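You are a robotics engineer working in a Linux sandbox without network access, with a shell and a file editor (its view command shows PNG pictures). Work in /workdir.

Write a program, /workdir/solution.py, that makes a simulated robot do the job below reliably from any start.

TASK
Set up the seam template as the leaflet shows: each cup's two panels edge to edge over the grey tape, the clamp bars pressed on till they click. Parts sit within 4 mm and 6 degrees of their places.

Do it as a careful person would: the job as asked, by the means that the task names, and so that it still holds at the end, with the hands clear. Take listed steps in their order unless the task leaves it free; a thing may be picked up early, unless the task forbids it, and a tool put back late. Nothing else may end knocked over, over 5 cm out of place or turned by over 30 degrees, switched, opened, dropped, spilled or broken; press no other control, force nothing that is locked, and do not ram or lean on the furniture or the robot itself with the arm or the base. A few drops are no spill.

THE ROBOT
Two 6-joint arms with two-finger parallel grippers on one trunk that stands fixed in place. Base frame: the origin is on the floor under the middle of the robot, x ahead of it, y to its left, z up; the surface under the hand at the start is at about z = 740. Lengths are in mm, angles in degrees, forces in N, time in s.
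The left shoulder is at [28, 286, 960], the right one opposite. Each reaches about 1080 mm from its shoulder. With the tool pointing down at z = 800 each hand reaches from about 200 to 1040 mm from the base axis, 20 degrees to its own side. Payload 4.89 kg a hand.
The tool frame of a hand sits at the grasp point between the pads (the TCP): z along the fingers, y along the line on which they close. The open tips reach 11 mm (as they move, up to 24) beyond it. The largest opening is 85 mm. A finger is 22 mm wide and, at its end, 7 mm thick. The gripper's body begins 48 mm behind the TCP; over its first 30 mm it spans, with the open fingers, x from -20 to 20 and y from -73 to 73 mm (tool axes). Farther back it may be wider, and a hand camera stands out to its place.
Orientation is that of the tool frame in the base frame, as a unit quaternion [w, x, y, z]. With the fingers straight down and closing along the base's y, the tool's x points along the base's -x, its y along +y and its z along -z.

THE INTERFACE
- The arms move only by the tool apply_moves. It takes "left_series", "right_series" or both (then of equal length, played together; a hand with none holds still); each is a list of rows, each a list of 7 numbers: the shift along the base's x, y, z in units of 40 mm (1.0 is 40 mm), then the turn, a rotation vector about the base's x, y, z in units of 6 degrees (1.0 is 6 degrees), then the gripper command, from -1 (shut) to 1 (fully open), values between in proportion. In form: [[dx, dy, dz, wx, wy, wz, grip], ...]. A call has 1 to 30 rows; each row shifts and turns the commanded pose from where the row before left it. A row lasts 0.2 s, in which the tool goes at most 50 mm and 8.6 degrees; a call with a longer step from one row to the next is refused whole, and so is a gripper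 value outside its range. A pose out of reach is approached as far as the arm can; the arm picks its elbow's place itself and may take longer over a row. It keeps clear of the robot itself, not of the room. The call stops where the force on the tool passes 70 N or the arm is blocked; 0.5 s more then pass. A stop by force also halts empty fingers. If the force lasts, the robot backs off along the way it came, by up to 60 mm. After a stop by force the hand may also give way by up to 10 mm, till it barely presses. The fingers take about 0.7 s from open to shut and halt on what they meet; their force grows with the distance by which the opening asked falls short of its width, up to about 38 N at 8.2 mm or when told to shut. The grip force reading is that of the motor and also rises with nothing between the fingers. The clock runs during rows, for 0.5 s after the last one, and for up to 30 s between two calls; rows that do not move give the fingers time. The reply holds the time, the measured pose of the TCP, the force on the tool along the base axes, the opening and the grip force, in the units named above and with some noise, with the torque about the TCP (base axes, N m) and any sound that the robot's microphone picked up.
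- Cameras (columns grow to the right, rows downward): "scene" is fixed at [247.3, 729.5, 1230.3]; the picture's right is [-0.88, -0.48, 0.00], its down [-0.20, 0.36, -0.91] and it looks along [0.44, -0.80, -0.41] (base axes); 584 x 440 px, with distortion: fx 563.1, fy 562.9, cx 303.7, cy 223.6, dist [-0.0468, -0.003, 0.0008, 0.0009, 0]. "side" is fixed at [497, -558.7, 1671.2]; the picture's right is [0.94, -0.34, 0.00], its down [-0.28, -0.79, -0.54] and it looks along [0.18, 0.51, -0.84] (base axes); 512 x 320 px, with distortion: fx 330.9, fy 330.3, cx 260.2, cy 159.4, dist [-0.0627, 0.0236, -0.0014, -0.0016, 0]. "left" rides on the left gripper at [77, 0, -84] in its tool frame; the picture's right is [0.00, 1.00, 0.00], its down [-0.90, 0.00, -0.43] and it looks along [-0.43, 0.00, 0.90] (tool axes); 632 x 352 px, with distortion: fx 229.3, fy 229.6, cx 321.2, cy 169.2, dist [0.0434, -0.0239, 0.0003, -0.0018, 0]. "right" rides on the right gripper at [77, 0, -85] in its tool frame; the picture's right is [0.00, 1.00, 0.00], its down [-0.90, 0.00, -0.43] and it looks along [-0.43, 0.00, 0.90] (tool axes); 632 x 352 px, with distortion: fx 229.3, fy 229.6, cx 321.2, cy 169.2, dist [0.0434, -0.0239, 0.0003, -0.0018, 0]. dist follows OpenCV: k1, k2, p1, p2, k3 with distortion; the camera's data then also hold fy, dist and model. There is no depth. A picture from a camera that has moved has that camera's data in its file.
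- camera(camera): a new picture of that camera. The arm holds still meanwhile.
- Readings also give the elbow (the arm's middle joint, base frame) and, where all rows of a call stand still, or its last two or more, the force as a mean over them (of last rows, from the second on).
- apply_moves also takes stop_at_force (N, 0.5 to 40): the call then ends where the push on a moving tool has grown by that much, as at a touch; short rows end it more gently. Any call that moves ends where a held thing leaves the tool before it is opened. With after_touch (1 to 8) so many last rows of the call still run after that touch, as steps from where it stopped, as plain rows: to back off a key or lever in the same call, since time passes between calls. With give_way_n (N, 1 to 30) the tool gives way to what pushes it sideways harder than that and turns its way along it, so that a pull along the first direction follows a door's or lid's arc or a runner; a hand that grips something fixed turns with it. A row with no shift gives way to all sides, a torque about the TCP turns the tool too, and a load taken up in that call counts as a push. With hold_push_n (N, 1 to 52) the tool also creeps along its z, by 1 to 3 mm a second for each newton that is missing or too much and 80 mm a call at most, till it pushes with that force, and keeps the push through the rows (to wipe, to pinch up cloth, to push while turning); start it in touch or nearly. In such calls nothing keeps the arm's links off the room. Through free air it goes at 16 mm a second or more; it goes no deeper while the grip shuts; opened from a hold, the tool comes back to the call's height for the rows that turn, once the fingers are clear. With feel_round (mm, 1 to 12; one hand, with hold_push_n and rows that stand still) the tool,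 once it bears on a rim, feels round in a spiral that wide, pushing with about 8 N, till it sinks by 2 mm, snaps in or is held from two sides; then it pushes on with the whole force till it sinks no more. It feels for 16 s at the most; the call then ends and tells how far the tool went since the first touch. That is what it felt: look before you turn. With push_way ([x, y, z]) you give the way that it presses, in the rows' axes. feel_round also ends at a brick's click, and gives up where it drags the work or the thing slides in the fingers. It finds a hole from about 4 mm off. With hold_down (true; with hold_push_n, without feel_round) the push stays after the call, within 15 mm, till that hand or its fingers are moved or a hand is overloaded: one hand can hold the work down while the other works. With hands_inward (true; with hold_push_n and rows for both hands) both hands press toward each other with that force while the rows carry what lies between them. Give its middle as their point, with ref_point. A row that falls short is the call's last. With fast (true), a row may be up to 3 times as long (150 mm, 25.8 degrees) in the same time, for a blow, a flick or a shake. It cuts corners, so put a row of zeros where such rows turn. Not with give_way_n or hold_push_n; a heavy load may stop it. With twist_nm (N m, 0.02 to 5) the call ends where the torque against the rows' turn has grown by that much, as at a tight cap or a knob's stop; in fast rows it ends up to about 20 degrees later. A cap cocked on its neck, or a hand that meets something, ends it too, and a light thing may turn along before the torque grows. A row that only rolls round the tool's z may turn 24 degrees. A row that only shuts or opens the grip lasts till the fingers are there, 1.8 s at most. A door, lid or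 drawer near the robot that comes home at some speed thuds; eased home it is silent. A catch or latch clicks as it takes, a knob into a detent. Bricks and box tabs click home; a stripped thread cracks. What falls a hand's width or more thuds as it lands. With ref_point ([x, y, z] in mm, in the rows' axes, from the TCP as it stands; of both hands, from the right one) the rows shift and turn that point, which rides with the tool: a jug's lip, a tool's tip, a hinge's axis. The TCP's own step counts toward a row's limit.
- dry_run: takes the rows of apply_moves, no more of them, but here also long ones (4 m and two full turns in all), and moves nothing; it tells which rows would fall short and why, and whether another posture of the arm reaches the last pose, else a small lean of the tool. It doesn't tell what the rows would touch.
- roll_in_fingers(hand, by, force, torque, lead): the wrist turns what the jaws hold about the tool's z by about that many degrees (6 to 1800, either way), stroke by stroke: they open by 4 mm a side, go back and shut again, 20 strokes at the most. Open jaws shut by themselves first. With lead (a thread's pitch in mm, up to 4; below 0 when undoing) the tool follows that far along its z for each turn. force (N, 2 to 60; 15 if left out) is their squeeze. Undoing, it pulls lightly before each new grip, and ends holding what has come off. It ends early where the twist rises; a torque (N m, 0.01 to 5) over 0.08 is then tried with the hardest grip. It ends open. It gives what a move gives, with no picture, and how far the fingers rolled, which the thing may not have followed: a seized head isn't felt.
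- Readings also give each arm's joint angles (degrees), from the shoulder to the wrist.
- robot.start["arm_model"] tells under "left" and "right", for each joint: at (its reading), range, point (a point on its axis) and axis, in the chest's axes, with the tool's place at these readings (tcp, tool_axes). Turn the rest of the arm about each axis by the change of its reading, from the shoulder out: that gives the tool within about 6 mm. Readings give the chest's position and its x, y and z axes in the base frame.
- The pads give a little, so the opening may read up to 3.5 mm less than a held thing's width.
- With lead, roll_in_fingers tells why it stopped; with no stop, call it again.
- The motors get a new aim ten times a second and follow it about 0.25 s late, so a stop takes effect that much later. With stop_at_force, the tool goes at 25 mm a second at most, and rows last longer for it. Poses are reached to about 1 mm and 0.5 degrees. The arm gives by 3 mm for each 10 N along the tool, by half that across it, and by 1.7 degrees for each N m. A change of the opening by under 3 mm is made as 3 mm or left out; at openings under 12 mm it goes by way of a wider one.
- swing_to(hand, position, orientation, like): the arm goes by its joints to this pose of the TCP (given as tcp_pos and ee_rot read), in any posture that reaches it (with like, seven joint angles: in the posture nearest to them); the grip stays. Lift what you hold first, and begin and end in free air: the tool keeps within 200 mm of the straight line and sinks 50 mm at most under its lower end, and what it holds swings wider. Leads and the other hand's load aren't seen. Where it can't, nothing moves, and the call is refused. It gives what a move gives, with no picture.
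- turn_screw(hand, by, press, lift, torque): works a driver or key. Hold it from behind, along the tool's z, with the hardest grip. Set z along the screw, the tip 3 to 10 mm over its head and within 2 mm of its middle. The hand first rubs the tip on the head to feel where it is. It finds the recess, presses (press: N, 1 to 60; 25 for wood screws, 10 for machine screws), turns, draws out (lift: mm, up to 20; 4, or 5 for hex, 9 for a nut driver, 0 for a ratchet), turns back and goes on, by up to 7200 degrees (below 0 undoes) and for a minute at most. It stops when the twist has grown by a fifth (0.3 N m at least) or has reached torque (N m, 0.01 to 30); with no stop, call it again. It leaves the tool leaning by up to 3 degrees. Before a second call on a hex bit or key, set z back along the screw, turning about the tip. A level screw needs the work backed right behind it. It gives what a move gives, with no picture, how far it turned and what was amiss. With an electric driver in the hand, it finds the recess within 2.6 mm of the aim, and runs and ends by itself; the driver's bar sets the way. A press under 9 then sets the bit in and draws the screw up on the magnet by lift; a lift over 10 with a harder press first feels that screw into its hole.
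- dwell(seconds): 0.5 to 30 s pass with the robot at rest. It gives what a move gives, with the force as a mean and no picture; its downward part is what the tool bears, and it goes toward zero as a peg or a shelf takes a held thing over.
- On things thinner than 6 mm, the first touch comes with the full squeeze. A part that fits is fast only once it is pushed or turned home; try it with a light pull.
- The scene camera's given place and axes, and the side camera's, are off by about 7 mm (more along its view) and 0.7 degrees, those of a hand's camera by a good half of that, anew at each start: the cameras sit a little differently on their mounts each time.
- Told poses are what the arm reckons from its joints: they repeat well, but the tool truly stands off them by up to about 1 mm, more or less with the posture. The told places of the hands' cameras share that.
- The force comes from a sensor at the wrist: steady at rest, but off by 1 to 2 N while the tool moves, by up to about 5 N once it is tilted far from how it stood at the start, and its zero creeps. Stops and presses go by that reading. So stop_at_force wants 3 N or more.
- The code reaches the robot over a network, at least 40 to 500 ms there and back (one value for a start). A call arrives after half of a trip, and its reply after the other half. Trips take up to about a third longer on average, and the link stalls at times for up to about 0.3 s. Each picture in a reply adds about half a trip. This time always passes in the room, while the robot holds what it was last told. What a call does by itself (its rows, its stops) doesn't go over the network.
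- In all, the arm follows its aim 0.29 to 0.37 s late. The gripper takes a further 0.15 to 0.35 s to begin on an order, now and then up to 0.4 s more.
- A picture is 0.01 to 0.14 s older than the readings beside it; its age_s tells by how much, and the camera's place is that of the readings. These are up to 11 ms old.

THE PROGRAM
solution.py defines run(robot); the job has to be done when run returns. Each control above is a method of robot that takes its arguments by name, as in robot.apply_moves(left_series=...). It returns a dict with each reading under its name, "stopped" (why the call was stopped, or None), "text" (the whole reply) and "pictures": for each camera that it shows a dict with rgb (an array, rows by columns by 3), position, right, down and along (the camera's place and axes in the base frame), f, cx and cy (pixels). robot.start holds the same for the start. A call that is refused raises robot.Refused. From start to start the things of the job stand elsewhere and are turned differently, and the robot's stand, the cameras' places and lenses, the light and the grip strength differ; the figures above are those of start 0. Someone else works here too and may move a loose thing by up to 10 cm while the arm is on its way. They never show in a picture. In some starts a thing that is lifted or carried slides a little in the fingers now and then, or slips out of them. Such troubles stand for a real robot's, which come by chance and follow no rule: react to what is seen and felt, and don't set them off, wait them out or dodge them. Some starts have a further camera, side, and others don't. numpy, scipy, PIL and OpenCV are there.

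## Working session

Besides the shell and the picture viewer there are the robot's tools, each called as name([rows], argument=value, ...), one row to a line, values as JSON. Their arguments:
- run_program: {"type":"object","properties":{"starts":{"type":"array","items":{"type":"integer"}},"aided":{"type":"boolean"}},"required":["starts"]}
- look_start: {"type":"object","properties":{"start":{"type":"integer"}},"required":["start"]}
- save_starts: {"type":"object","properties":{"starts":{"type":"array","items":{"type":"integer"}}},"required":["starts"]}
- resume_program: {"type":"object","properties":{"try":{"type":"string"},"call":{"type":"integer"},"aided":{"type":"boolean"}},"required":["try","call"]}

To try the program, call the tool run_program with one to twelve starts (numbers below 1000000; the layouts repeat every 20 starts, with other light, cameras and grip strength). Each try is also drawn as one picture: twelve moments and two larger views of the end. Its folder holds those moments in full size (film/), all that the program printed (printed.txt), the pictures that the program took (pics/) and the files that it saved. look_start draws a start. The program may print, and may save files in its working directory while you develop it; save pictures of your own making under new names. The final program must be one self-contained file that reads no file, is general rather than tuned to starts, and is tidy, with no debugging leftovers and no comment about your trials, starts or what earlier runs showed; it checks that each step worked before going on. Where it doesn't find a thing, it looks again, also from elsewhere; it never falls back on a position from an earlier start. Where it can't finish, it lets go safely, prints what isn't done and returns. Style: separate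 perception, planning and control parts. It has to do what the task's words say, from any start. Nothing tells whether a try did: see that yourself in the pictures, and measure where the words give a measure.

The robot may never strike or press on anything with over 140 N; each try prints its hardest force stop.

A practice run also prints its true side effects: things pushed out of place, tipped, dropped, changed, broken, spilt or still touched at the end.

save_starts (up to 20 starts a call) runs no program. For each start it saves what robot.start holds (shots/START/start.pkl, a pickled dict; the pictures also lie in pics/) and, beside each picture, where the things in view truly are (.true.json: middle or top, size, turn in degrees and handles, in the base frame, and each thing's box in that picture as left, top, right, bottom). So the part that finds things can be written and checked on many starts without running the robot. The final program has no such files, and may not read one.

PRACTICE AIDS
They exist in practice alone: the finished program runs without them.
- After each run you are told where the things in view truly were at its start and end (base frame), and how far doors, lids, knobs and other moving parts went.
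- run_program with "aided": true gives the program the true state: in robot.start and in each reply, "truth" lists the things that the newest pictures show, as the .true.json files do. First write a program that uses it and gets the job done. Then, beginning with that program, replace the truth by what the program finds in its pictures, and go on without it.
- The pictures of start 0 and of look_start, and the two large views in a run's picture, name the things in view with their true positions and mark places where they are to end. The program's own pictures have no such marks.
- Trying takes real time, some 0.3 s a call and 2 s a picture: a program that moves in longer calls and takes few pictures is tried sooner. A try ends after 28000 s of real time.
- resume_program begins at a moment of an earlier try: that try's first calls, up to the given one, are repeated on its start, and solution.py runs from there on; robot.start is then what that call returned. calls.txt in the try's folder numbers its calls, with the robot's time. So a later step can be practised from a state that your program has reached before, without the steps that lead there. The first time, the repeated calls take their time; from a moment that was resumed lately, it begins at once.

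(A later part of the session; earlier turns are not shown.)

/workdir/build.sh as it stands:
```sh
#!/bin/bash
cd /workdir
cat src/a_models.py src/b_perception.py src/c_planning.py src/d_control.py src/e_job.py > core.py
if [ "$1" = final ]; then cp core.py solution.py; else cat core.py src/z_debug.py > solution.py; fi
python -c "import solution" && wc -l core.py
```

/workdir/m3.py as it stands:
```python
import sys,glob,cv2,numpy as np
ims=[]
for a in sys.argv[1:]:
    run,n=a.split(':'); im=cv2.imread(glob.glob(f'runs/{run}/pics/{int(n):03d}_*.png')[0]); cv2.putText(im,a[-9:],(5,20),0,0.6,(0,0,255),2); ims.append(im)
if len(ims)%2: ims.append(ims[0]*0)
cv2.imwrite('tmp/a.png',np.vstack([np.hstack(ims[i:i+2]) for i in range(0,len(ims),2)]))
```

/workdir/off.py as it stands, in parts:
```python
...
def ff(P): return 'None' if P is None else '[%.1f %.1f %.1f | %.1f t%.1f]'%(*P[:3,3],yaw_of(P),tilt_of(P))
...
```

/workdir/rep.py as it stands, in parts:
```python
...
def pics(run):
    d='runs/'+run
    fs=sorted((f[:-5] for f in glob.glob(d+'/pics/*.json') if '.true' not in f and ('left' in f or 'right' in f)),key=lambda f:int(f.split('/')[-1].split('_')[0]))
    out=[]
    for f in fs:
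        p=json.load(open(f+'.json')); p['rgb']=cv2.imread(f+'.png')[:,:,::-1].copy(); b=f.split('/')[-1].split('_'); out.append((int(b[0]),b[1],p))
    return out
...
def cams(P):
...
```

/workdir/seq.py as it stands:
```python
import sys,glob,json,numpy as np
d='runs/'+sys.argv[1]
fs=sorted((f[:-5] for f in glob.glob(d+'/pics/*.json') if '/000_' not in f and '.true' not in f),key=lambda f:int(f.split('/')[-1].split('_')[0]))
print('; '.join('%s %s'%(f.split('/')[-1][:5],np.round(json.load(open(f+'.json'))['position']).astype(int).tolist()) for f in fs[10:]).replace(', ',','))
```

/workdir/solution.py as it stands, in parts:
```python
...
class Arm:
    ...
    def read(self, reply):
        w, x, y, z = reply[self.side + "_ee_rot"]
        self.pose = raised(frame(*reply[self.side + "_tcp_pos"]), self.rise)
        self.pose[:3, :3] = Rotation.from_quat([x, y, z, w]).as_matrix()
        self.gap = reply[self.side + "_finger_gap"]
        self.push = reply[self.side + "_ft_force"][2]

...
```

View /workdir/tmp/a.png

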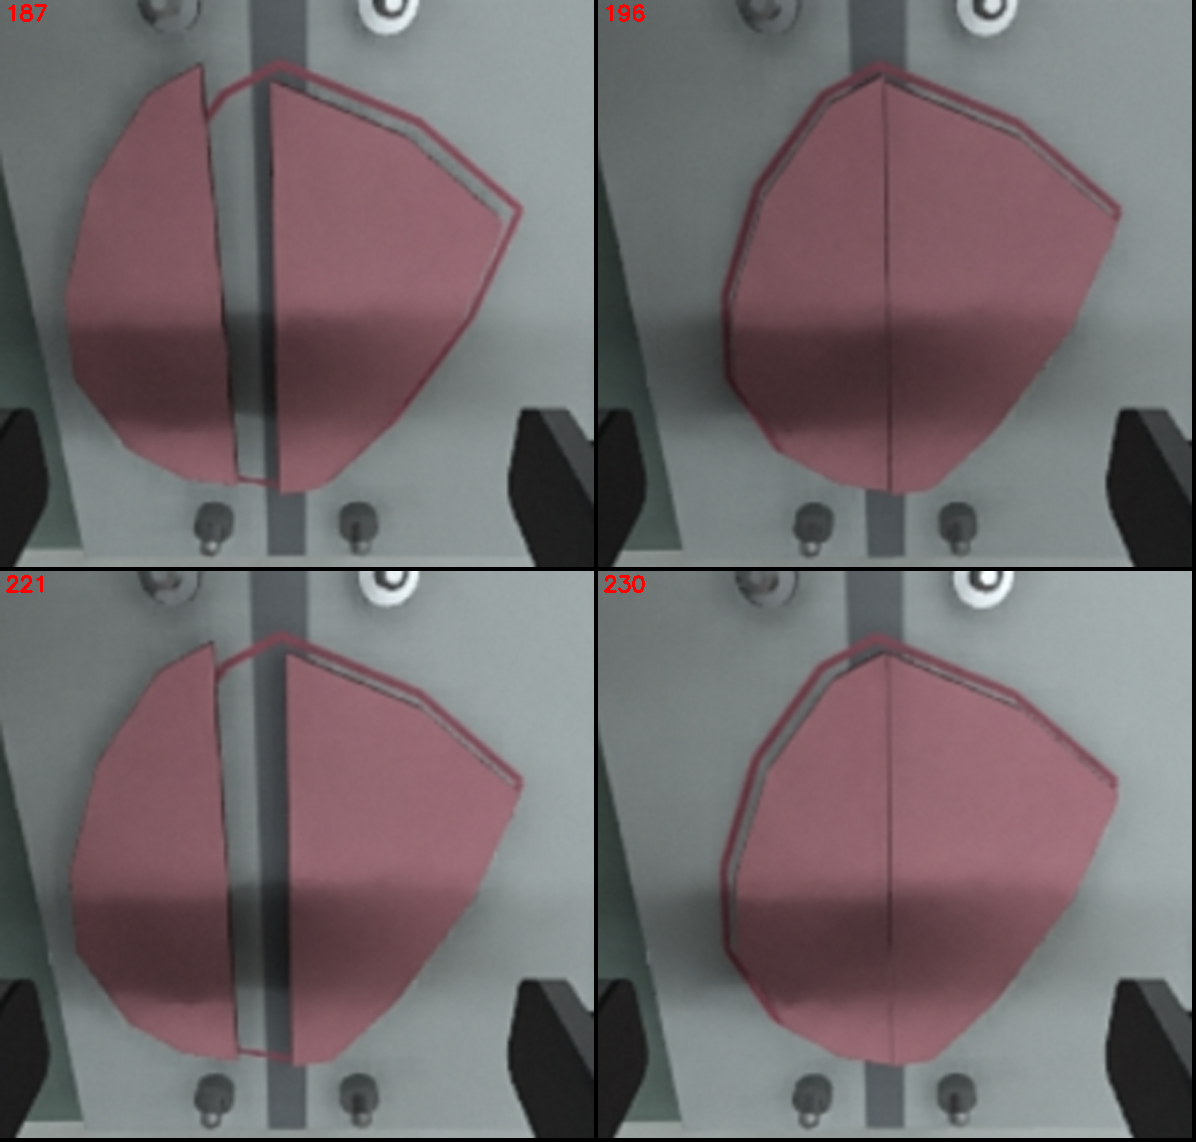

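```bash
cd /workdir && ./build.sh final && awk 'length>100' solution.py | wc -l && cp solution.py final_v4.py && rm -rf src_v8 && cp -r src src_v8 && md5sum solution.py
```

```text
1971 core.py
0
3a3f0593cc996c0fb72eb0273d75a37d  solution.py
```

run_program(starts=[1041,1050,1051,1052,1053,1054,1055,1056,1057,1058,1059])

```text
start 1041: the program ran to its end; ended at 626 s after 276 calls; force stops 0; side effects: none; picture: runs/036_start1041/film.png
truly, at the start (base frame, mm): wide cup panel middle [795.0, 275.0, 758.0], turned -90.0 degrees; slim cup panel middle [795.0, -365.0, 758.0], turned -90.0 degrees; wide cup panel middle [795.0, 375.0, 758.0], turned -90.0 degrees; slim cup panel middle [640.0, -315.0, 758.0], turned -90.0 degrees; wide cup panel middle [640.0, 325.0, 758.0], turned -90.0 degrees; slim cup panel middle [795.0, -265.0, 758.0], turned -90.0 degrees; clamp bar middle [662.0, 110.0, 757.0], turned 0.0 degrees; clamp bar middle [662.0, -100.0, 757.0], turned 0.0 degrees; clamp bar middle [620.0, 110.0, 757.0], turned 0.0 degrees; clamp bar middle [620.0, -100.0, 757.0], turned 0.0 degrees; clamp bar middle [569.0, 62.0, 757.0], turned -166.0 degrees; clamp bar middle [548.0, -127.0, 755.0], turned 171.0 degrees; seam template board middle [720.0, 5.0, 748.0], turned -90.0 degrees; seam template middle [785.0, 5.0, 759.0], turned -90.0 degrees; seam template leaflet middle [1038.0, -67.0, 873.0], turned -101.0 degrees
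truly, at the end (base frame, mm): wide cup panel middle [785.0, 161.0, 758.0], turned -90.0 degrees; slim cup panel middle [786.0, 113.0, 758.0], turned -90.0 degrees; wide cup panel middle [785.0, 32.0, 758.0], turned -90.0 degrees; slim cup panel middle [786.0, -15.0, 758.0], turned -90.0 degrees; wide cup panel middle [786.0, -97.0, 758.0], turned -89.0 degrees; slim cup panel middle [786.0, -145.0, 758.0], turned -89.0 degrees; clamp bar middle [785.0, -147.0, 771.0], turned 90.0 degrees; clamp bar middle [785.0, -103.0, 771.0], turned 90.0 degrees; clamp bar middle [785.0, 113.0, 771.0], turned 90.0 degrees; clamp bar middle [785.0, -17.0, 771.0], turned 90.0 degrees; clamp bar middle [785.0, 157.0, 771.0], turned -90.0 degrees; clamp bar middle [785.0, 27.0, 771.0], turned 90.0 degrees
The template is set up.

start 1050: the program ran to its end; ended at 648 s after 301 calls; force stops 0; side effects: none; picture: runs/036_start1050/film.png
truly, at the start (base frame, mm): wide cup panel middle [795.0, 275.0, 758.0], turned -90.0 degrees; slim cup panel middle [795.0, -365.0, 758.0], turned -90.0 degrees; wide cup panel middle [795.0, 375.0, 758.0], turned -90.0 degrees; slim cup panel middle [640.0, -315.0, 758.0], turned -90.0 degrees; wide cup panel middle [640.0, 325.0, 758.0], turned -90.0 degrees; slim cup panel middle [795.0, -265.0, 758.0], turned -90.0 degrees; clamp bar middle [662.0, 110.0, 757.0], turned 0.0 degrees; clamp bar middle [662.0, -100.0, 757.0], turned 0.0 degrees; clamp bar middle [620.0, 110.0, 757.0], turned 0.0 degrees; clamp bar middle [620.0, -100.0, 757.0], turned 0.0 degrees; clamp bar middle [578.0, 110.0, 757.0], turned 0.0 degrees; clamp bar middle [578.0, -100.0, 757.0], turned 0.0 degrees; seam template board middle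 [720.0, 5.0, 748.0], turned -90.0 degrees; seam template middle [785.0, 5.0, 759.0], turned -90.0 degrees
truly, at the end (base frame, mm): wide cup panel middle [784.0, 163.0, 758.0], turned -90.0 degrees; slim cup panel middle [786.0, 115.0, 758.0], turned -90.0 degrees; wide cup panel middle [786.0, 32.0, 758.0], turned -90.0 degrees; slim cup panel middle [785.0, -16.0, 758.0], turned -90.0 degrees; wide cup panel middle [786.0, -98.0, 758.0], turned -90.0 degrees; slim cup panel middle [786.0, -145.0, 758.0], turned -90.0 degrees; clamp bar middle [785.0, -147.0, 771.0], turned 90.0 degrees; clamp bar middle [785.0, -103.0, 771.0], turned -90.0 degrees; clamp bar middle [785.0, 113.0, 771.0], turned 90.0 degrees; clamp bar middle [785.0, -17.0, 771.0], turned -90.0 degrees; clamp bar middle [785.0, 157.0, 771.0], turned 90.0 degrees; clamp bar middle [785.0, 27.0, 771.0], turned 90.0 degrees
Trying again: the clamp bar isn't seen in the fingers.
The template is set up.

start 1051: the program ran to its end; ended at 595 s after 284 calls; force stops 0; side effects: none; picture: runs/036_start1051/film.png
truly, at the start (base frame, mm): wide cup panel middle [795.0, 375.0, 758.0], turned -90.0 degrees; slim cup panel middle [795.0, -265.0, 758.0], turned -90.0 degrees; wide cup panel middle [795.0, 475.0, 758.0], turned -90.0 degrees; slim cup panel middle [640.0, -215.0, 758.0], turned -90.0 degrees; wide cup panel middle [640.0, 425.0, 758.0], turned -90.0 degrees; slim cup panel middle [795.0, -165.0, 758.0], turned -90.0 degrees; clamp bar middle [662.0, 210.0, 757.0], turned 0.0 degrees; clamp bar middle [662.0, 0.0, 757.0], turned 0.0 degrees; clamp bar middle [630.0, 299.0, 757.0], turned -2.0 degrees; clamp bar middle [620.0, 0.0, 757.0], turned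 0.0 degrees; clamp bar middle [573.0, 241.0, 757.0], turned 173.0 degrees; clamp bar middle [586.0, 0.0, 757.0], turned -4.0 degrees; seam template board middle [720.0, 105.0, 748.0], turned -90.0 degrees; seam template middle [785.0, 105.0, 759.0], turned -90.0 degrees
truly, at the end (base frame, mm): wide cup panel middle [785.0, 262.0, 758.0], turned -90.0 degrees; slim cup panel middle [785.0, 214.0, 758.0], turned -90.0 degrees; wide cup panel middle [785.0, 133.0, 758.0], turned -90.0 degrees; slim cup panel middle [786.0, 86.0, 758.0], turned -90.0 degrees; wide cup panel middle [786.0, 3.0, 758.0], turned -90.0 degrees; slim cup panel middle [785.0, -45.0, 758.0], turned -90.0 degrees; clamp bar middle [785.0, 127.0, 771.0], turned 90.0 degrees; clamp bar middle [785.0, -47.0, 771.0], turned 90.0 degrees; clamp bar middle [785.0, 213.0, 771.0], turned -90.0 degrees; clamp bar middle [785.0, -3.0, 771.0], turned 90.0 degrees; clamp bar middle [785.0, 257.0, 771.0], turned 90.0 degrees; clamp bar middle [785.0, 83.0, 771.0], turned -90.0 degrees; seam template board middle [720.0, 105.0, 748.0], turned -90.0 degrees
The template is set up.

start 1052: the program ran to its end; ended at 557 s after 269 calls; force stops 0; side effects: none; picture: runs/036_start1052/film.png
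truly, at the start (base frame, mm): wide cup panel middle [695.0, 275.0, 758.0], turned -90.0 degrees; slim cup panel middle [695.0, -365.0, 758.0], turned -90.0 degrees; wide cup panel middle [695.0, 375.0, 758.0], turned -90.0 degrees; slim cup panel middle [540.0, -315.0, 758.0], turned -90.0 degrees; wide cup panel middle [540.0, 325.0, 758.0], turned -90.0 degrees; slim cup panel middle [695.0, -265.0, 758.0], turned -90.0 degrees; clamp bar middle [506.0, 265.0, 757.0], turned 93.0 degrees; clamp bar middle [562.0, -100.0, 757.0], turned 0.0 degrees; clamp bar middle [544.0, 144.0, 757.0], turned -162.0 degrees; clamp bar middle [520.0, -100.0, 757.0], turned 0.0 degrees; clamp bar middle [478.0, 110.0, 757.0], turned 0.0 degrees; clamp bar middle [478.0, -100.0, 757.0], turned 0.0 degrees; seam template board middle [620.0, 5.0, 748.0], turned -90.0 degrees; seam template middle [685.0, 5.0, 759.0], turned -90.0 degrees
truly, at the end (base frame, mm): wide cup panel middle [684.0, 161.0, 758.0], turned -90.0 degrees; slim cup panel middle [685.0, 114.0, 758.0], turned -90.0 degrees; wide cup panel middle [686.0, 32.0, 758.0], turned -90.0 degrees; slim cup panel middle [685.0, -16.0, 758.0], turned -90.0 degrees; wide cup panel middle [687.0, -98.0, 758.0], turned -90.0 degrees; slim cup panel middle [685.0, -146.0, 758.0], turned -90.0 degrees; clamp bar middle [685.0, 157.0, 771.0], turned 90.0 degrees; clamp bar middle [685.0, -147.0, 771.0], turned 90.0 degrees; clamp bar middle [685.0, 27.0, 771.0], turned -90.0 degrees; clamp bar middle [685.0, -103.0, 771.0], turned 90.0 degrees; clamp bar middle [685.0, 113.0, 771.0], turned 90.0 degrees; clamp bar middle [685.0, -17.0, 771.0], turned 90.0 degrees
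The template is set up.

start 1053: the program ran to its end; ended at 608 s after 265 calls; force stops 0; side effects: none; picture: runs/036_start1053/film.png
truly, at the start (base frame, mm): wide cup panel middle [795.0, 275.0, 758.0], turned -90.0 degrees; slim cup panel middle [795.0, -365.0, 758.0], turned -90.0 degrees; wide cup panel middle [795.0, 375.0, 758.0], turned -90.0 degrees; slim cup panel middle [640.0, -315.0, 758.0], turned -90.0 degrees; wide cup panel middle [640.0, 325.0, 758.0], turned -90.0 degrees; slim cup panel middle [795.0, -265.0, 758.0], turned -90.0 degrees; clamp bar middle [662.0, 110.0, 757.0], turned 0.0 degrees; clamp bar middle [662.0, -100.0, 757.0], turned 0.0 degrees; clamp bar middle [620.0, 110.0, 757.0], turned 0.0 degrees; clamp bar middle [620.0, -100.0, 757.0], turned 0.0 degrees; clamp bar middle [578.0, 110.0, 757.0], turned 0.0 degrees; clamp bar middle [578.0, -100.0, 757.0], turned 0.0 degrees; seam template board middle [720.0, 5.0, 748.0], turned -90.0 degrees; seam template middle [785.0, 5.0, 759.0], turned -90.0 degrees
truly, at the end (base frame, mm): wide cup panel middle [784.0, 163.0, 758.0], turned -90.0 degrees; slim cup panel middle [785.0, 115.0, 758.0], turned -90.0 degrees; wide cup panel middle [786.0, 33.0, 758.0], turned -90.0 degrees; slim cup panel middle [786.0, -15.0, 758.0], turned -90.0 degrees; wide cup panel middle [785.0, -97.0, 758.0], turned -90.0 degrees; slim cup panel middle [785.0, -144.0, 758.0], turned -90.0 degrees; clamp bar middle [785.0, -147.0, 771.0], turned 90.0 degrees; clamp bar middle [785.0, -103.0, 771.0], turned -90.0 degrees; clamp bar middle [785.0, 113.0, 771.0], turned 90.0 degrees; clamp bar middle [785.0, -17.0, 771.0], turned 90.0 degrees; clamp bar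 middle [785.0, 157.0, 771.0], turned 90.0 degrees; clamp bar middle [785.0, 27.0, 771.0], turned 90.0 degrees
The template is set up.

start 1054: the program ran to its end; ended at 605 s after 288 calls; force stops 0; side effects: none; picture: runs/036_start1054/film.png
truly, at the start (base frame, mm): wide cup panel middle [795.0, 375.0, 758.0], turned -90.0 degrees; slim cup panel middle [795.0, -265.0, 758.0], turned -90.0 degrees; wide cup panel middle [795.0, 475.0, 758.0], turned -90.0 degrees; slim cup panel middle [640.0, -215.0, 758.0], turned -90.0 degrees; wide cup panel middle [640.0, 425.0, 758.0], turned -90.0 degrees; slim cup panel middle [795.0, -165.0, 758.0], turned -90.0 degrees; clamp bar middle [662.0, 210.0, 757.0], turned 0.0 degrees; clamp bar middle [662.0, 0.0, 757.0], turned 0.0 degrees; clamp bar middle [620.0, 210.0, 757.0], turned 0.0 degrees; clamp bar middle [620.0, 0.0, 757.0], turned 0.0 degrees; clamp bar middle [566.0, 284.0, 757.0], turned 173.0 degrees; clamp bar middle [545.0, -47.0, 754.0], turned 12.0 degrees; seam template board middle [720.0, 105.0, 748.0], turned -90.0 degrees; seam template middle [785.0, 105.0, 759.0], turned -90.0 degrees
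truly, at the end (base frame, mm): wide cup panel middle [785.0, 263.0, 758.0], turned -90.0 degrees; slim cup panel middle [785.0, 215.0, 758.0], turned -91.0 degrees; wide cup panel middle [785.0, 132.0, 758.0], turned -90.0 degrees; slim cup panel middle [785.0, 84.0, 758.0], turned -90.0 degrees; wide cup panel middle [786.0, 4.0, 758.0], turned -90.0 degrees; slim cup panel middle [785.0, -44.0, 758.0], turned -90.0 degrees; clamp bar middle [785.0, 127.0, 771.0], turned 90.0 degrees; clamp bar middle [785.0, -47.0, 771.0], turned 90.0 degrees; clamp bar middle [785.0, 213.0, 771.0], turned 90.0 degrees; clamp bar middle [785.0, -3.0, 771.0], turned 90.0 degrees; clamp bar middle [785.0, 257.0, 771.0], turned 90.0 degrees; clamp bar middle [785.0, 83.0, 771.0], turned 90.0 degrees; seam template board middle [720.0, 105.0, 748.0], turned -90.0 degrees
The template is set up.

start 1055: the program ran to its end; ended at 543 s after 267 calls; force stops 0; side effects: none; picture: runs/036_start1055/film.png
truly, at the start (base frame, mm): wide cup panel middle [795.0, 275.0, 758.0], turned -90.0 degrees; slim cup panel middle [795.0, -365.0, 758.0], turned -90.0 degrees; wide cup panel middle [795.0, 375.0, 758.0], turned -90.0 degrees; slim cup panel middle [640.0, -315.0, 758.0], turned -90.0 degrees; wide cup panel middle [640.0, 325.0, 758.0], turned -90.0 degrees; slim cup panel middle [795.0, -265.0, 758.0], turned -90.0 degrees; clamp bar middle [662.0, 110.0, 757.0], turned 0.0 degrees; clamp bar middle [662.0, -100.0, 757.0], turned 0.0 degrees; clamp bar middle [620.0, 110.0, 757.0], turned 0.0 degrees; clamp bar middle [620.0, -100.0, 757.0], turned 0.0 degrees; clamp bar middle [578.0, 110.0, 757.0], turned 0.0 degrees; clamp bar middle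 [578.0, -100.0, 757.0], turned 0.0 degrees; seam template board middle [720.0, 5.0, 748.0], turned -90.0 degrees
truly, at the end (base frame, mm): wide cup panel middle [784.0, 162.0, 758.0], turned -90.0 degrees; slim cup panel middle [786.0, 115.0, 758.0], turned -90.0 degrees; wide cup panel middle [785.0, 33.0, 758.0], turned -90.0 degrees; slim cup panel middle [785.0, -14.0, 758.0], turned -90.0 degrees; wide cup panel middle [785.0, -97.0, 758.0], turned -90.0 degrees; slim cup panel middle [785.0, -145.0, 758.0], turned -90.0 degrees; clamp bar middle [785.0, -147.0, 771.0], turned -90.0 degrees; clamp bar middle [785.0, -103.0, 771.0], turned 90.0 degrees; clamp bar middle [785.0, 113.0, 771.0], turned 90.0 degrees; clamp bar middle [785.0, -17.0, 771.0], turned 90.0 degrees; clamp bar middle [785.0, 157.0, 771.0], turned -90.0 degrees; clamp bar middle [785.0, 27.0, 771.0], turned 90.0 degrees
The template is set up.

start 1056: the program ran to its end; ended at 557 s after 267 calls; force stops 0; side effects: none; picture: runs/036_start1056/film.png
truly, at the start (base frame, mm): wide cup panel middle [795.0, 275.0, 758.0], turned -90.0 degrees; slim cup panel middle [795.0, -365.0, 758.0], turned -90.0 degrees; wide cup panel middle [795.0, 375.0, 758.0], turned -90.0 degrees; slim cup panel middle [640.0, -315.0, 758.0], turned -90.0 degrees; wide cup panel middle [640.0, 325.0, 758.0], turned -90.0 degrees; slim cup panel middle [795.0, -265.0, 758.0], turned -90.0 degrees; clamp bar middle [662.0, 110.0, 757.0], turned 0.0 degrees; clamp bar middle [662.0, -100.0, 757.0], turned 0.0 degrees; clamp bar middle [623.0, 133.0, 757.0], turned -179.0 degrees; clamp bar middle [620.0, -100.0, 757.0], turned 0.0 degrees; clamp bar middle [578.0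, 110.0, 757.0], turned 0.0 degrees; clamp bar middle [578.0, -100.0, 757.0], turned 0.0 degrees; seam template board middle [720.0, 5.0, 748.0], turned -90.0 degrees; seam template middle [785.0, 5.0, 759.0], turned -90.0 degrees
truly, at the end (base frame, mm): wide cup panel middle [784.0, 162.0, 758.0], turned -90.0 degrees; slim cup panel middle [786.0, 114.0, 758.0], turned -90.0 degrees; wide cup panel middle [786.0, 33.0, 758.0], turned -90.0 degrees; slim cup panel middle [785.0, -14.0, 758.0], turned -90.0 degrees; wide cup panel middle [785.0, -96.0, 758.0], turned -90.0 degrees; slim cup panel middle [785.0, -144.0, 758.0], turned -90.0 degrees; clamp bar middle [785.0, -147.0, 771.0], turned 90.0 degrees; clamp bar middle [785.0, -103.0, 771.0], turned 90.0 degrees; clamp bar middle [785.0, 113.0, 771.0], turned -90.0 degrees; clamp bar middle [785.0, -17.0, 771.0], turned 90.0 degrees; clamp bar middle [785.0, 157.0, 771.0], turned 90.0 degrees; clamp bar middle [785.0, 27.0, 771.0], turned 90.0 degrees
The template is set up.

start 1057: the program ran to its end; ended at 568 s after 269 calls; force stops 0; side effects: none; picture: runs/036_start1057/film.png
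truly, at the start (base frame, mm): wide cup panel middle [745.0, 225.0, 758.0], turned -90.0 degrees; slim cup panel middle [745.0, -415.0, 758.0], turned -90.0 degrees; wide cup panel middle [745.0, 325.0, 758.0], turned -90.0 degrees; slim cup panel middle [590.0, -365.0, 758.0], turned -90.0 degrees; wide cup panel middle [590.0, 275.0, 758.0], turned -90.0 degrees; slim cup panel middle [745.0, -315.0, 758.0], turned -90.0 degrees; clamp bar middle [612.0, 60.0, 757.0], turned 0.0 degrees; clamp bar middle [612.0, -150.0, 757.0], turned 0.0 degrees; clamp bar middle [570.0, 60.0, 757.0], turned 0.0 degrees; clamp bar middle [570.0, -150.0, 757.0], turned 0.0 degrees; clamp bar middle [528.0, 60.0, 757.0], turned 0.0 degrees; clamp bar middle [498.0, -227.0, 755.0], turned 168.0 degrees; seam template board middle [670.0, -45.0, 748.0], turned -90.0 degrees; seam template middle [735.0, -45.0, 759.0], turned -90.0 degrees
truly, at the end (base frame, mm): wide cup panel middle [735.0, 113.0, 758.0], turned -90.0 degrees; slim cup panel middle [737.0, 64.0, 758.0], turned -90.0 degrees; wide cup panel middle [735.0, -17.0, 758.0], turned -90.0 degrees; slim cup panel middle [736.0, -65.0, 758.0], turned -90.0 degrees; wide cup panel middle [736.0, -147.0, 758.0], turned -90.0 degrees; slim cup panel middle [735.0, -195.0, 758.0], turned -90.0 degrees; clamp bar middle [735.0, -197.0, 771.0], turned 90.0 degrees; clamp bar middle [735.0, -67.0, 771.0], turned 90.0 degrees; clamp bar middle [735.0, -153.0, 771.0], turned -90.0 degrees; clamp bar middle [735.0, -23.0, 771.0], turned 90.0 degrees; clamp bar middle [735.0, 107.0, 771.0], turned 90.0 degrees; clamp bar middle [735.0, 63.0, 771.0], turned 90.0 degrees
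The template is set up.

start 1058: the program ran to its end; ended at 653 s after 287 calls; force stops 0; side effects: none; picture: runs/036_start1058/film.png
truly, at the start (base frame, mm): wide cup panel middle [795.0, 275.0, 758.0], turned -90.0 degrees; slim cup panel middle [795.0, -365.0, 758.0], turned -90.0 degrees; wide cup panel middle [795.0, 375.0, 758.0], turned -90.0 degrees; slim cup panel middle [640.0, -315.0, 758.0], turned -90.0 degrees; wide cup panel middle [640.0, 325.0, 758.0], turned -90.0 degrees; slim cup panel middle [795.0, -265.0, 758.0], turned -90.0 degrees; clamp bar middle [662.0, 110.0, 757.0], turned 0.0 degrees; clamp bar middle [656.0, -125.0, 757.0], turned -177.0 degrees; clamp bar middle [620.0, 110.0, 757.0], turned 0.0 degrees; clamp bar middle [620.0, -100.0, 757.0], turned 0.0 degrees; clamp bar middle [578.0, 110.0, 757.0], turned 0.0 degrees; clamp bar middle [569.0, -125.0, 757.0], turned -177.0 degrees; seam template board middle [720.0, 5.0, 748.0], turned -90.0 degrees; seam template middle [785.0, 5.0, 759.0], turned -90.0 degrees
truly, at the end (base frame, mm): wide cup panel middle [785.0, 162.0, 758.0], turned -90.0 degrees; slim cup panel middle [786.0, 115.0, 758.0], turned -90.0 degrees; wide cup panel middle [786.0, 32.0, 758.0], turned -90.0 degrees; slim cup panel middle [786.0, -15.0, 758.0], turned -90.0 degrees; wide cup panel middle [785.0, -97.0, 758.0], turned -90.0 degrees; slim cup panel middle [786.0, -145.0, 758.0], turned -90.0 degrees; clamp bar middle [785.0, -147.0, 771.0], turned 90.0 degrees; clamp bar middle [785.0, -103.0, 771.0], turned -90.0 degrees; clamp bar middle [785.0, 113.0, 771.0], turned 90.0 degrees; clamp bar middle [785.0, -17.0, 771.0], turned 90.0 degrees; clamp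 bar middle [785.0, 157.0, 771.0], turned 90.0 degrees; clamp bar middle [785.0, 27.0, 771.0], turned -90.0 degrees
solution.py:589: RuntimeWarning: invalid value encountered in divide
  return np.median((colours / brightness[:, None])[tinted], 0) * np.median(brightness[plain])
The template is set up.

start 1059: the program ran to its end; ended at 586 s after 275 calls; force stops 0; side effects: none; picture: runs/036_start1059/film.png
truly, at the start (base frame, mm): wide cup panel middle [795.0, 275.0, 758.0], turned -90.0 degrees; slim cup panel middle [795.0, -365.0, 758.0], turned -90.0 degrees; wide cup panel middle [795.0, 375.0, 758.0], turned -90.0 degrees; slim cup panel middle [640.0, -315.0, 758.0], turned -90.0 degrees; wide cup panel middle [640.0, 325.0, 758.0], turned -90.0 degrees; slim cup panel middle [795.0, -265.0, 758.0], turned -90.0 degrees; clamp bar middle [662.0, 110.0, 757.0], turned 0.0 degrees; clamp bar middle [662.0, -100.0, 757.0], turned 0.0 degrees; clamp bar middle [620.0, 110.0, 757.0], turned 0.0 degrees; clamp bar middle [620.0, -100.0, 757.0], turned 0.0 degrees; clamp bar middle [580.0, 129.0, 757.0], turned -3.0 degrees; clamp bar middle [578.0, -100.0, 757.0], turned 0.0 degrees; seam template board middle [720.0, 5.0, 748.0], turned -90.0 degrees; seam template middle [785.0, 5.0, 759.0], turned -90.0 degrees
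truly, at the end (base frame, mm): wide cup panel middle [785.0, 163.0, 758.0], turned -90.0 degrees; slim cup panel middle [786.0, 116.0, 758.0], turned -90.0 degrees; wide cup panel middle [787.0, 32.0, 758.0], turned -90.0 degrees; slim cup panel middle [785.0, -16.0, 758.0], turned -90.0 degrees; wide cup panel middle [786.0, -97.0, 758.0], turned -90.0 degrees; slim cup panel middle [786.0, -145.0, 758.0], turned -90.0 degrees; clamp bar middle [785.0, -147.0, 771.0], turned 90.0 degrees; clamp bar middle [785.0, -103.0, 771.0], turned 90.0 degrees; clamp bar middle [785.0, 113.0, 771.0], turned 90.0 degrees; clamp bar middle [785.0, -17.0, 771.0], turned 90.0 degrees; clamp bar middle [785.0, 157.0, 771.0], turned -90.0 degrees; clamp bar middle [785.0, 27.0, 771.0], turned 90.0 degrees
The template is set up.
```

```bash
cd /workdir && for r in 1050 1058 1054; do echo "== $r"; python seq.py 036_start$r; done
```

```text
== 1050
046_l [698,276,906]; 055_l [688,162,887]; 063_l [710,137,906]; 068_r [728,-363,908]; 077_r [716,100,889]; 087_l [709,135,905]; 097_l [710,135,905]; 099_l [697,376,905]; 107_l [687,31,886]; 115_l [709,4,905]; 120_r [574,-313,908]; 128_r [716,-30,890]; 136_r [706,6,906]; 145_r [706,6,906]; 149_l [542,326,906]; 157_l [685,-99,887]; 167_r [708,-123,906]; 169_r [728,-264,908]; 176_r [716,-160,890]; 184_r [706,-124,906]; 193_r [707,-125,906]; 197_l [580,188,911]; 205_l [708,159,901]; 216_l [620,188,912]; 224_l [709,114,905]; 232_l [620,189,950]; 235_l [710,137,905]; 237_l [709,6,905]; 241_r [709,-124,906]; 246_l [620,188,911]; 248_l [626,243,911]; 255_l [707,115,905]; 267_r [578,-25,911]; 275_r [705,28,904]; 284_r [617,-176,911]; 292_r [707,-16,905]; 300_r [661,-177,911]; 308_r [708,-101,905]; 319_r [661,189,911]; 327_r [705,-147,906]; 337_r [707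,-125,906]; 340_r [706,6,905]; 344_l [709,134,905]
== 1058
044_l [696,273,905]; 053_l [687,159,887]; 061_l [709,134,905]; 066_r [731,-363,909]; 076_r [719,100,890]; 086_l [709,135,905]; 097_l [709,134,905]; 099_l [696,374,906]; 108_l [687,30,887]; 116_l [709,5,905]; 120_r [576,-312,909]; 130_r [720,-29,891]; 137_r [709,7,906]; 147_r [710,6,907]; 151_l [541,324,905]; 159_l [687,-100,887]; 168_r [710,-123,906]; 171_r [731,-264,908]; 178_r [721,-159,891]; 186_r [710,-124,907]; 188_r [724,-160,909]; 196_r [722,-160,891]; 203_r [711,-123,908]; 212_r [709,-124,906]; 217_l [580,186,911]; 224_l [709,155,900]; 235_l [620,186,912]; 243_l [709,111,904]; 254_r [564,-46,912]; 262_r [708,30,906]; 270_r [621,-27,912]; 278_r [708,-14,905]; 286_r [654,-46,914]; 294_r [708,-100,906]; 302_r [663,188,912]; 310_r [709,-145,905]; 322_r [710,-124,907]; 324_r [709,6,906]; 328_l [709,134,905]
== 1054
045_l [697,372,906]; 054_l [686,259,888]; 062_l [709,233,905]; 067_r [731,-263,908]; 076_r [766,209,890]; 086_l [765,209,907]; 095_l [720,200,889]; 103_l [709,235,906]; 112_l [708,234,905]; 114_l [695,473,905]; 123_l [686,130,887]; 130_l [709,104,906]; 135_r [576,-213,907]; 143_r [719,70,889]; 151_r [709,106,905]; 160_r [708,106,905]; 165_l [540,424,906]; 173_l [686,0,886]; 180_l [709,-27,905]; 185_r [731,-164,908]; 194_r [720,-59,889]; 201_r [709,-24,906]; 211_r [709,-24,905]; 216_l [556,206,911]; 223_l [708,256,899]; 232_l [620,286,910]; 240_l [709,212,905]; 248_l [664,286,911]; 257_l [710,128,904]; 268_l [529,36,904]; 270_l [486,26,934]; 278_l [709,83,906]; 289_r [621,75,913]; 297_r [709,0,905]; 307_r [664,75,911]; 315_r [709,-45,905]; 323_r [710,-24,906]; 326_r [710,106,906]; 330_l [709,235,906]
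```

```bash
cd /workdir && python m3.py 036_start1050:216 036_start1050:224 036_start1050:232 036_start1050:248 036_start1058:178 036_start1058:186
```

```text
(no output)
```

View /workdir/tmp/a.png

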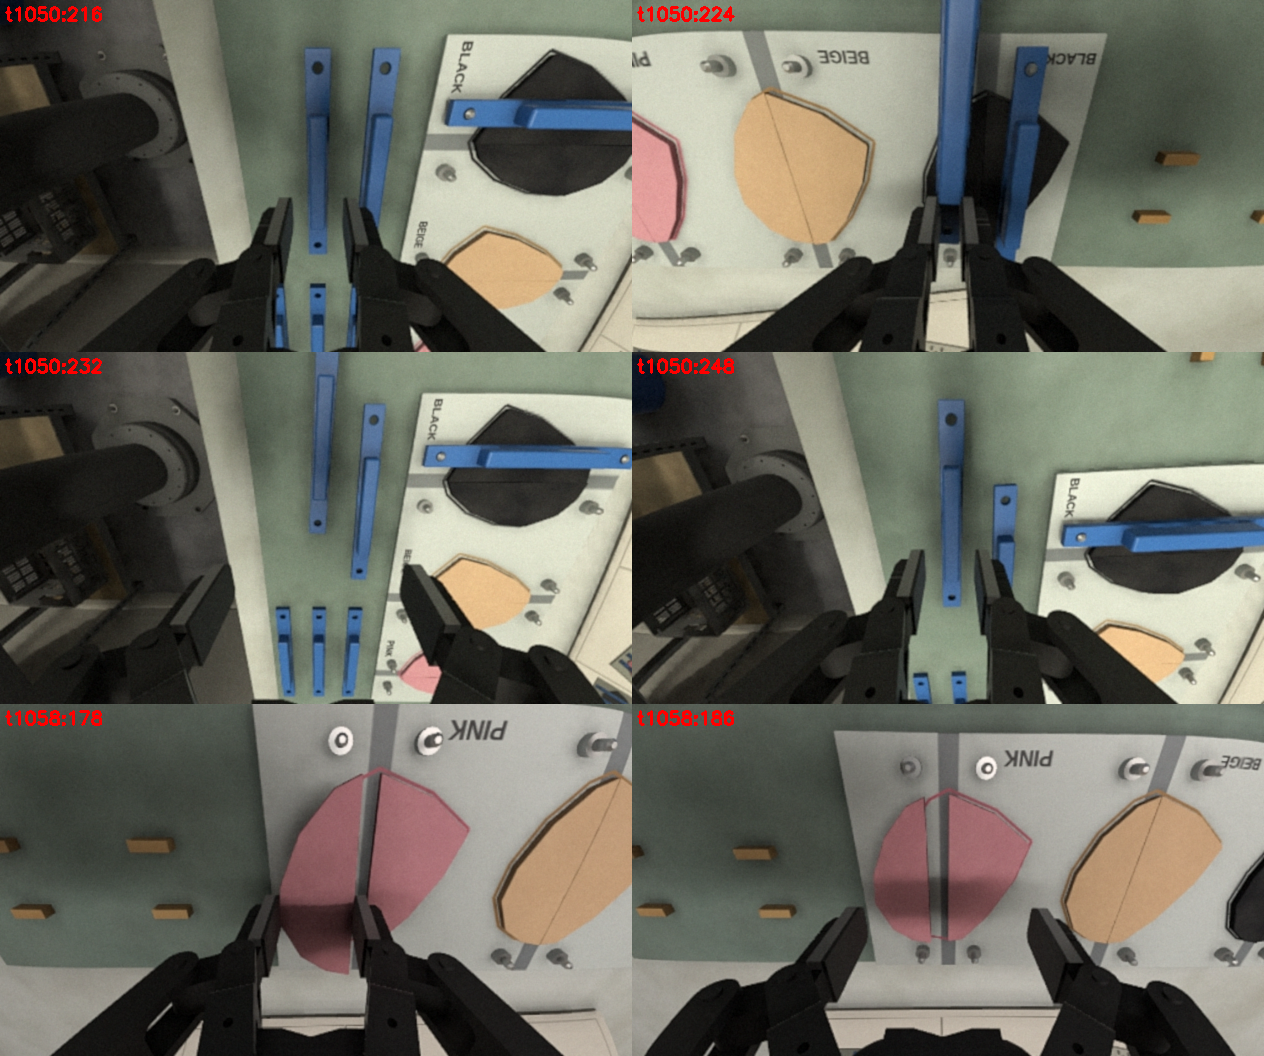

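```bash
cd /workdir && python - <<'EOF'
p='src/b_perception.py'
s=open(p).read()
a="np.median((colours / brightness[:, None])[tinted], 0)"
assert s.count(a)==1
open(p,'w').write(s.replace(a,"np.median(colours[tinted] / brightness[tinted, None], 0)"))
EOF
./build.sh final && awk 'length>100' solution.py | wc -l && python -W error - <<'EOF'
import warnings
from rep import *
warnings.simplefilter('ignore',ResourceWarning)
C,T=cams(pics('036_start1058')); print(ff(T),[c.white for c in C.values()])
EOF
cp solution.py final_v5.py && rm -rf src_v9 && cp -r src src_v9 && md5sum solution.py
```

```text
1971 core.py
0
[785.7 5.8 756.0 | 0.0 t0.0] [array([179.55, 169.08, 157.26]), array([176.51, 175.35, 168.12])]
c01fc12dd087c9cc2a2b2bb2ad26e911  solution.py
Exception ignored in: <_io.FileIO name='shots/0/start.pkl' mode='rb' closefd=True>
Traceback (most recent call last):
  File "/workdir/rep.py", line 10, in <module>
    _st=pickle.load(open('shots/0/start.pkl','rb'))
ResourceWarning: unclosed file <_io.BufferedReader name='shots/0/start.pkl'>
```

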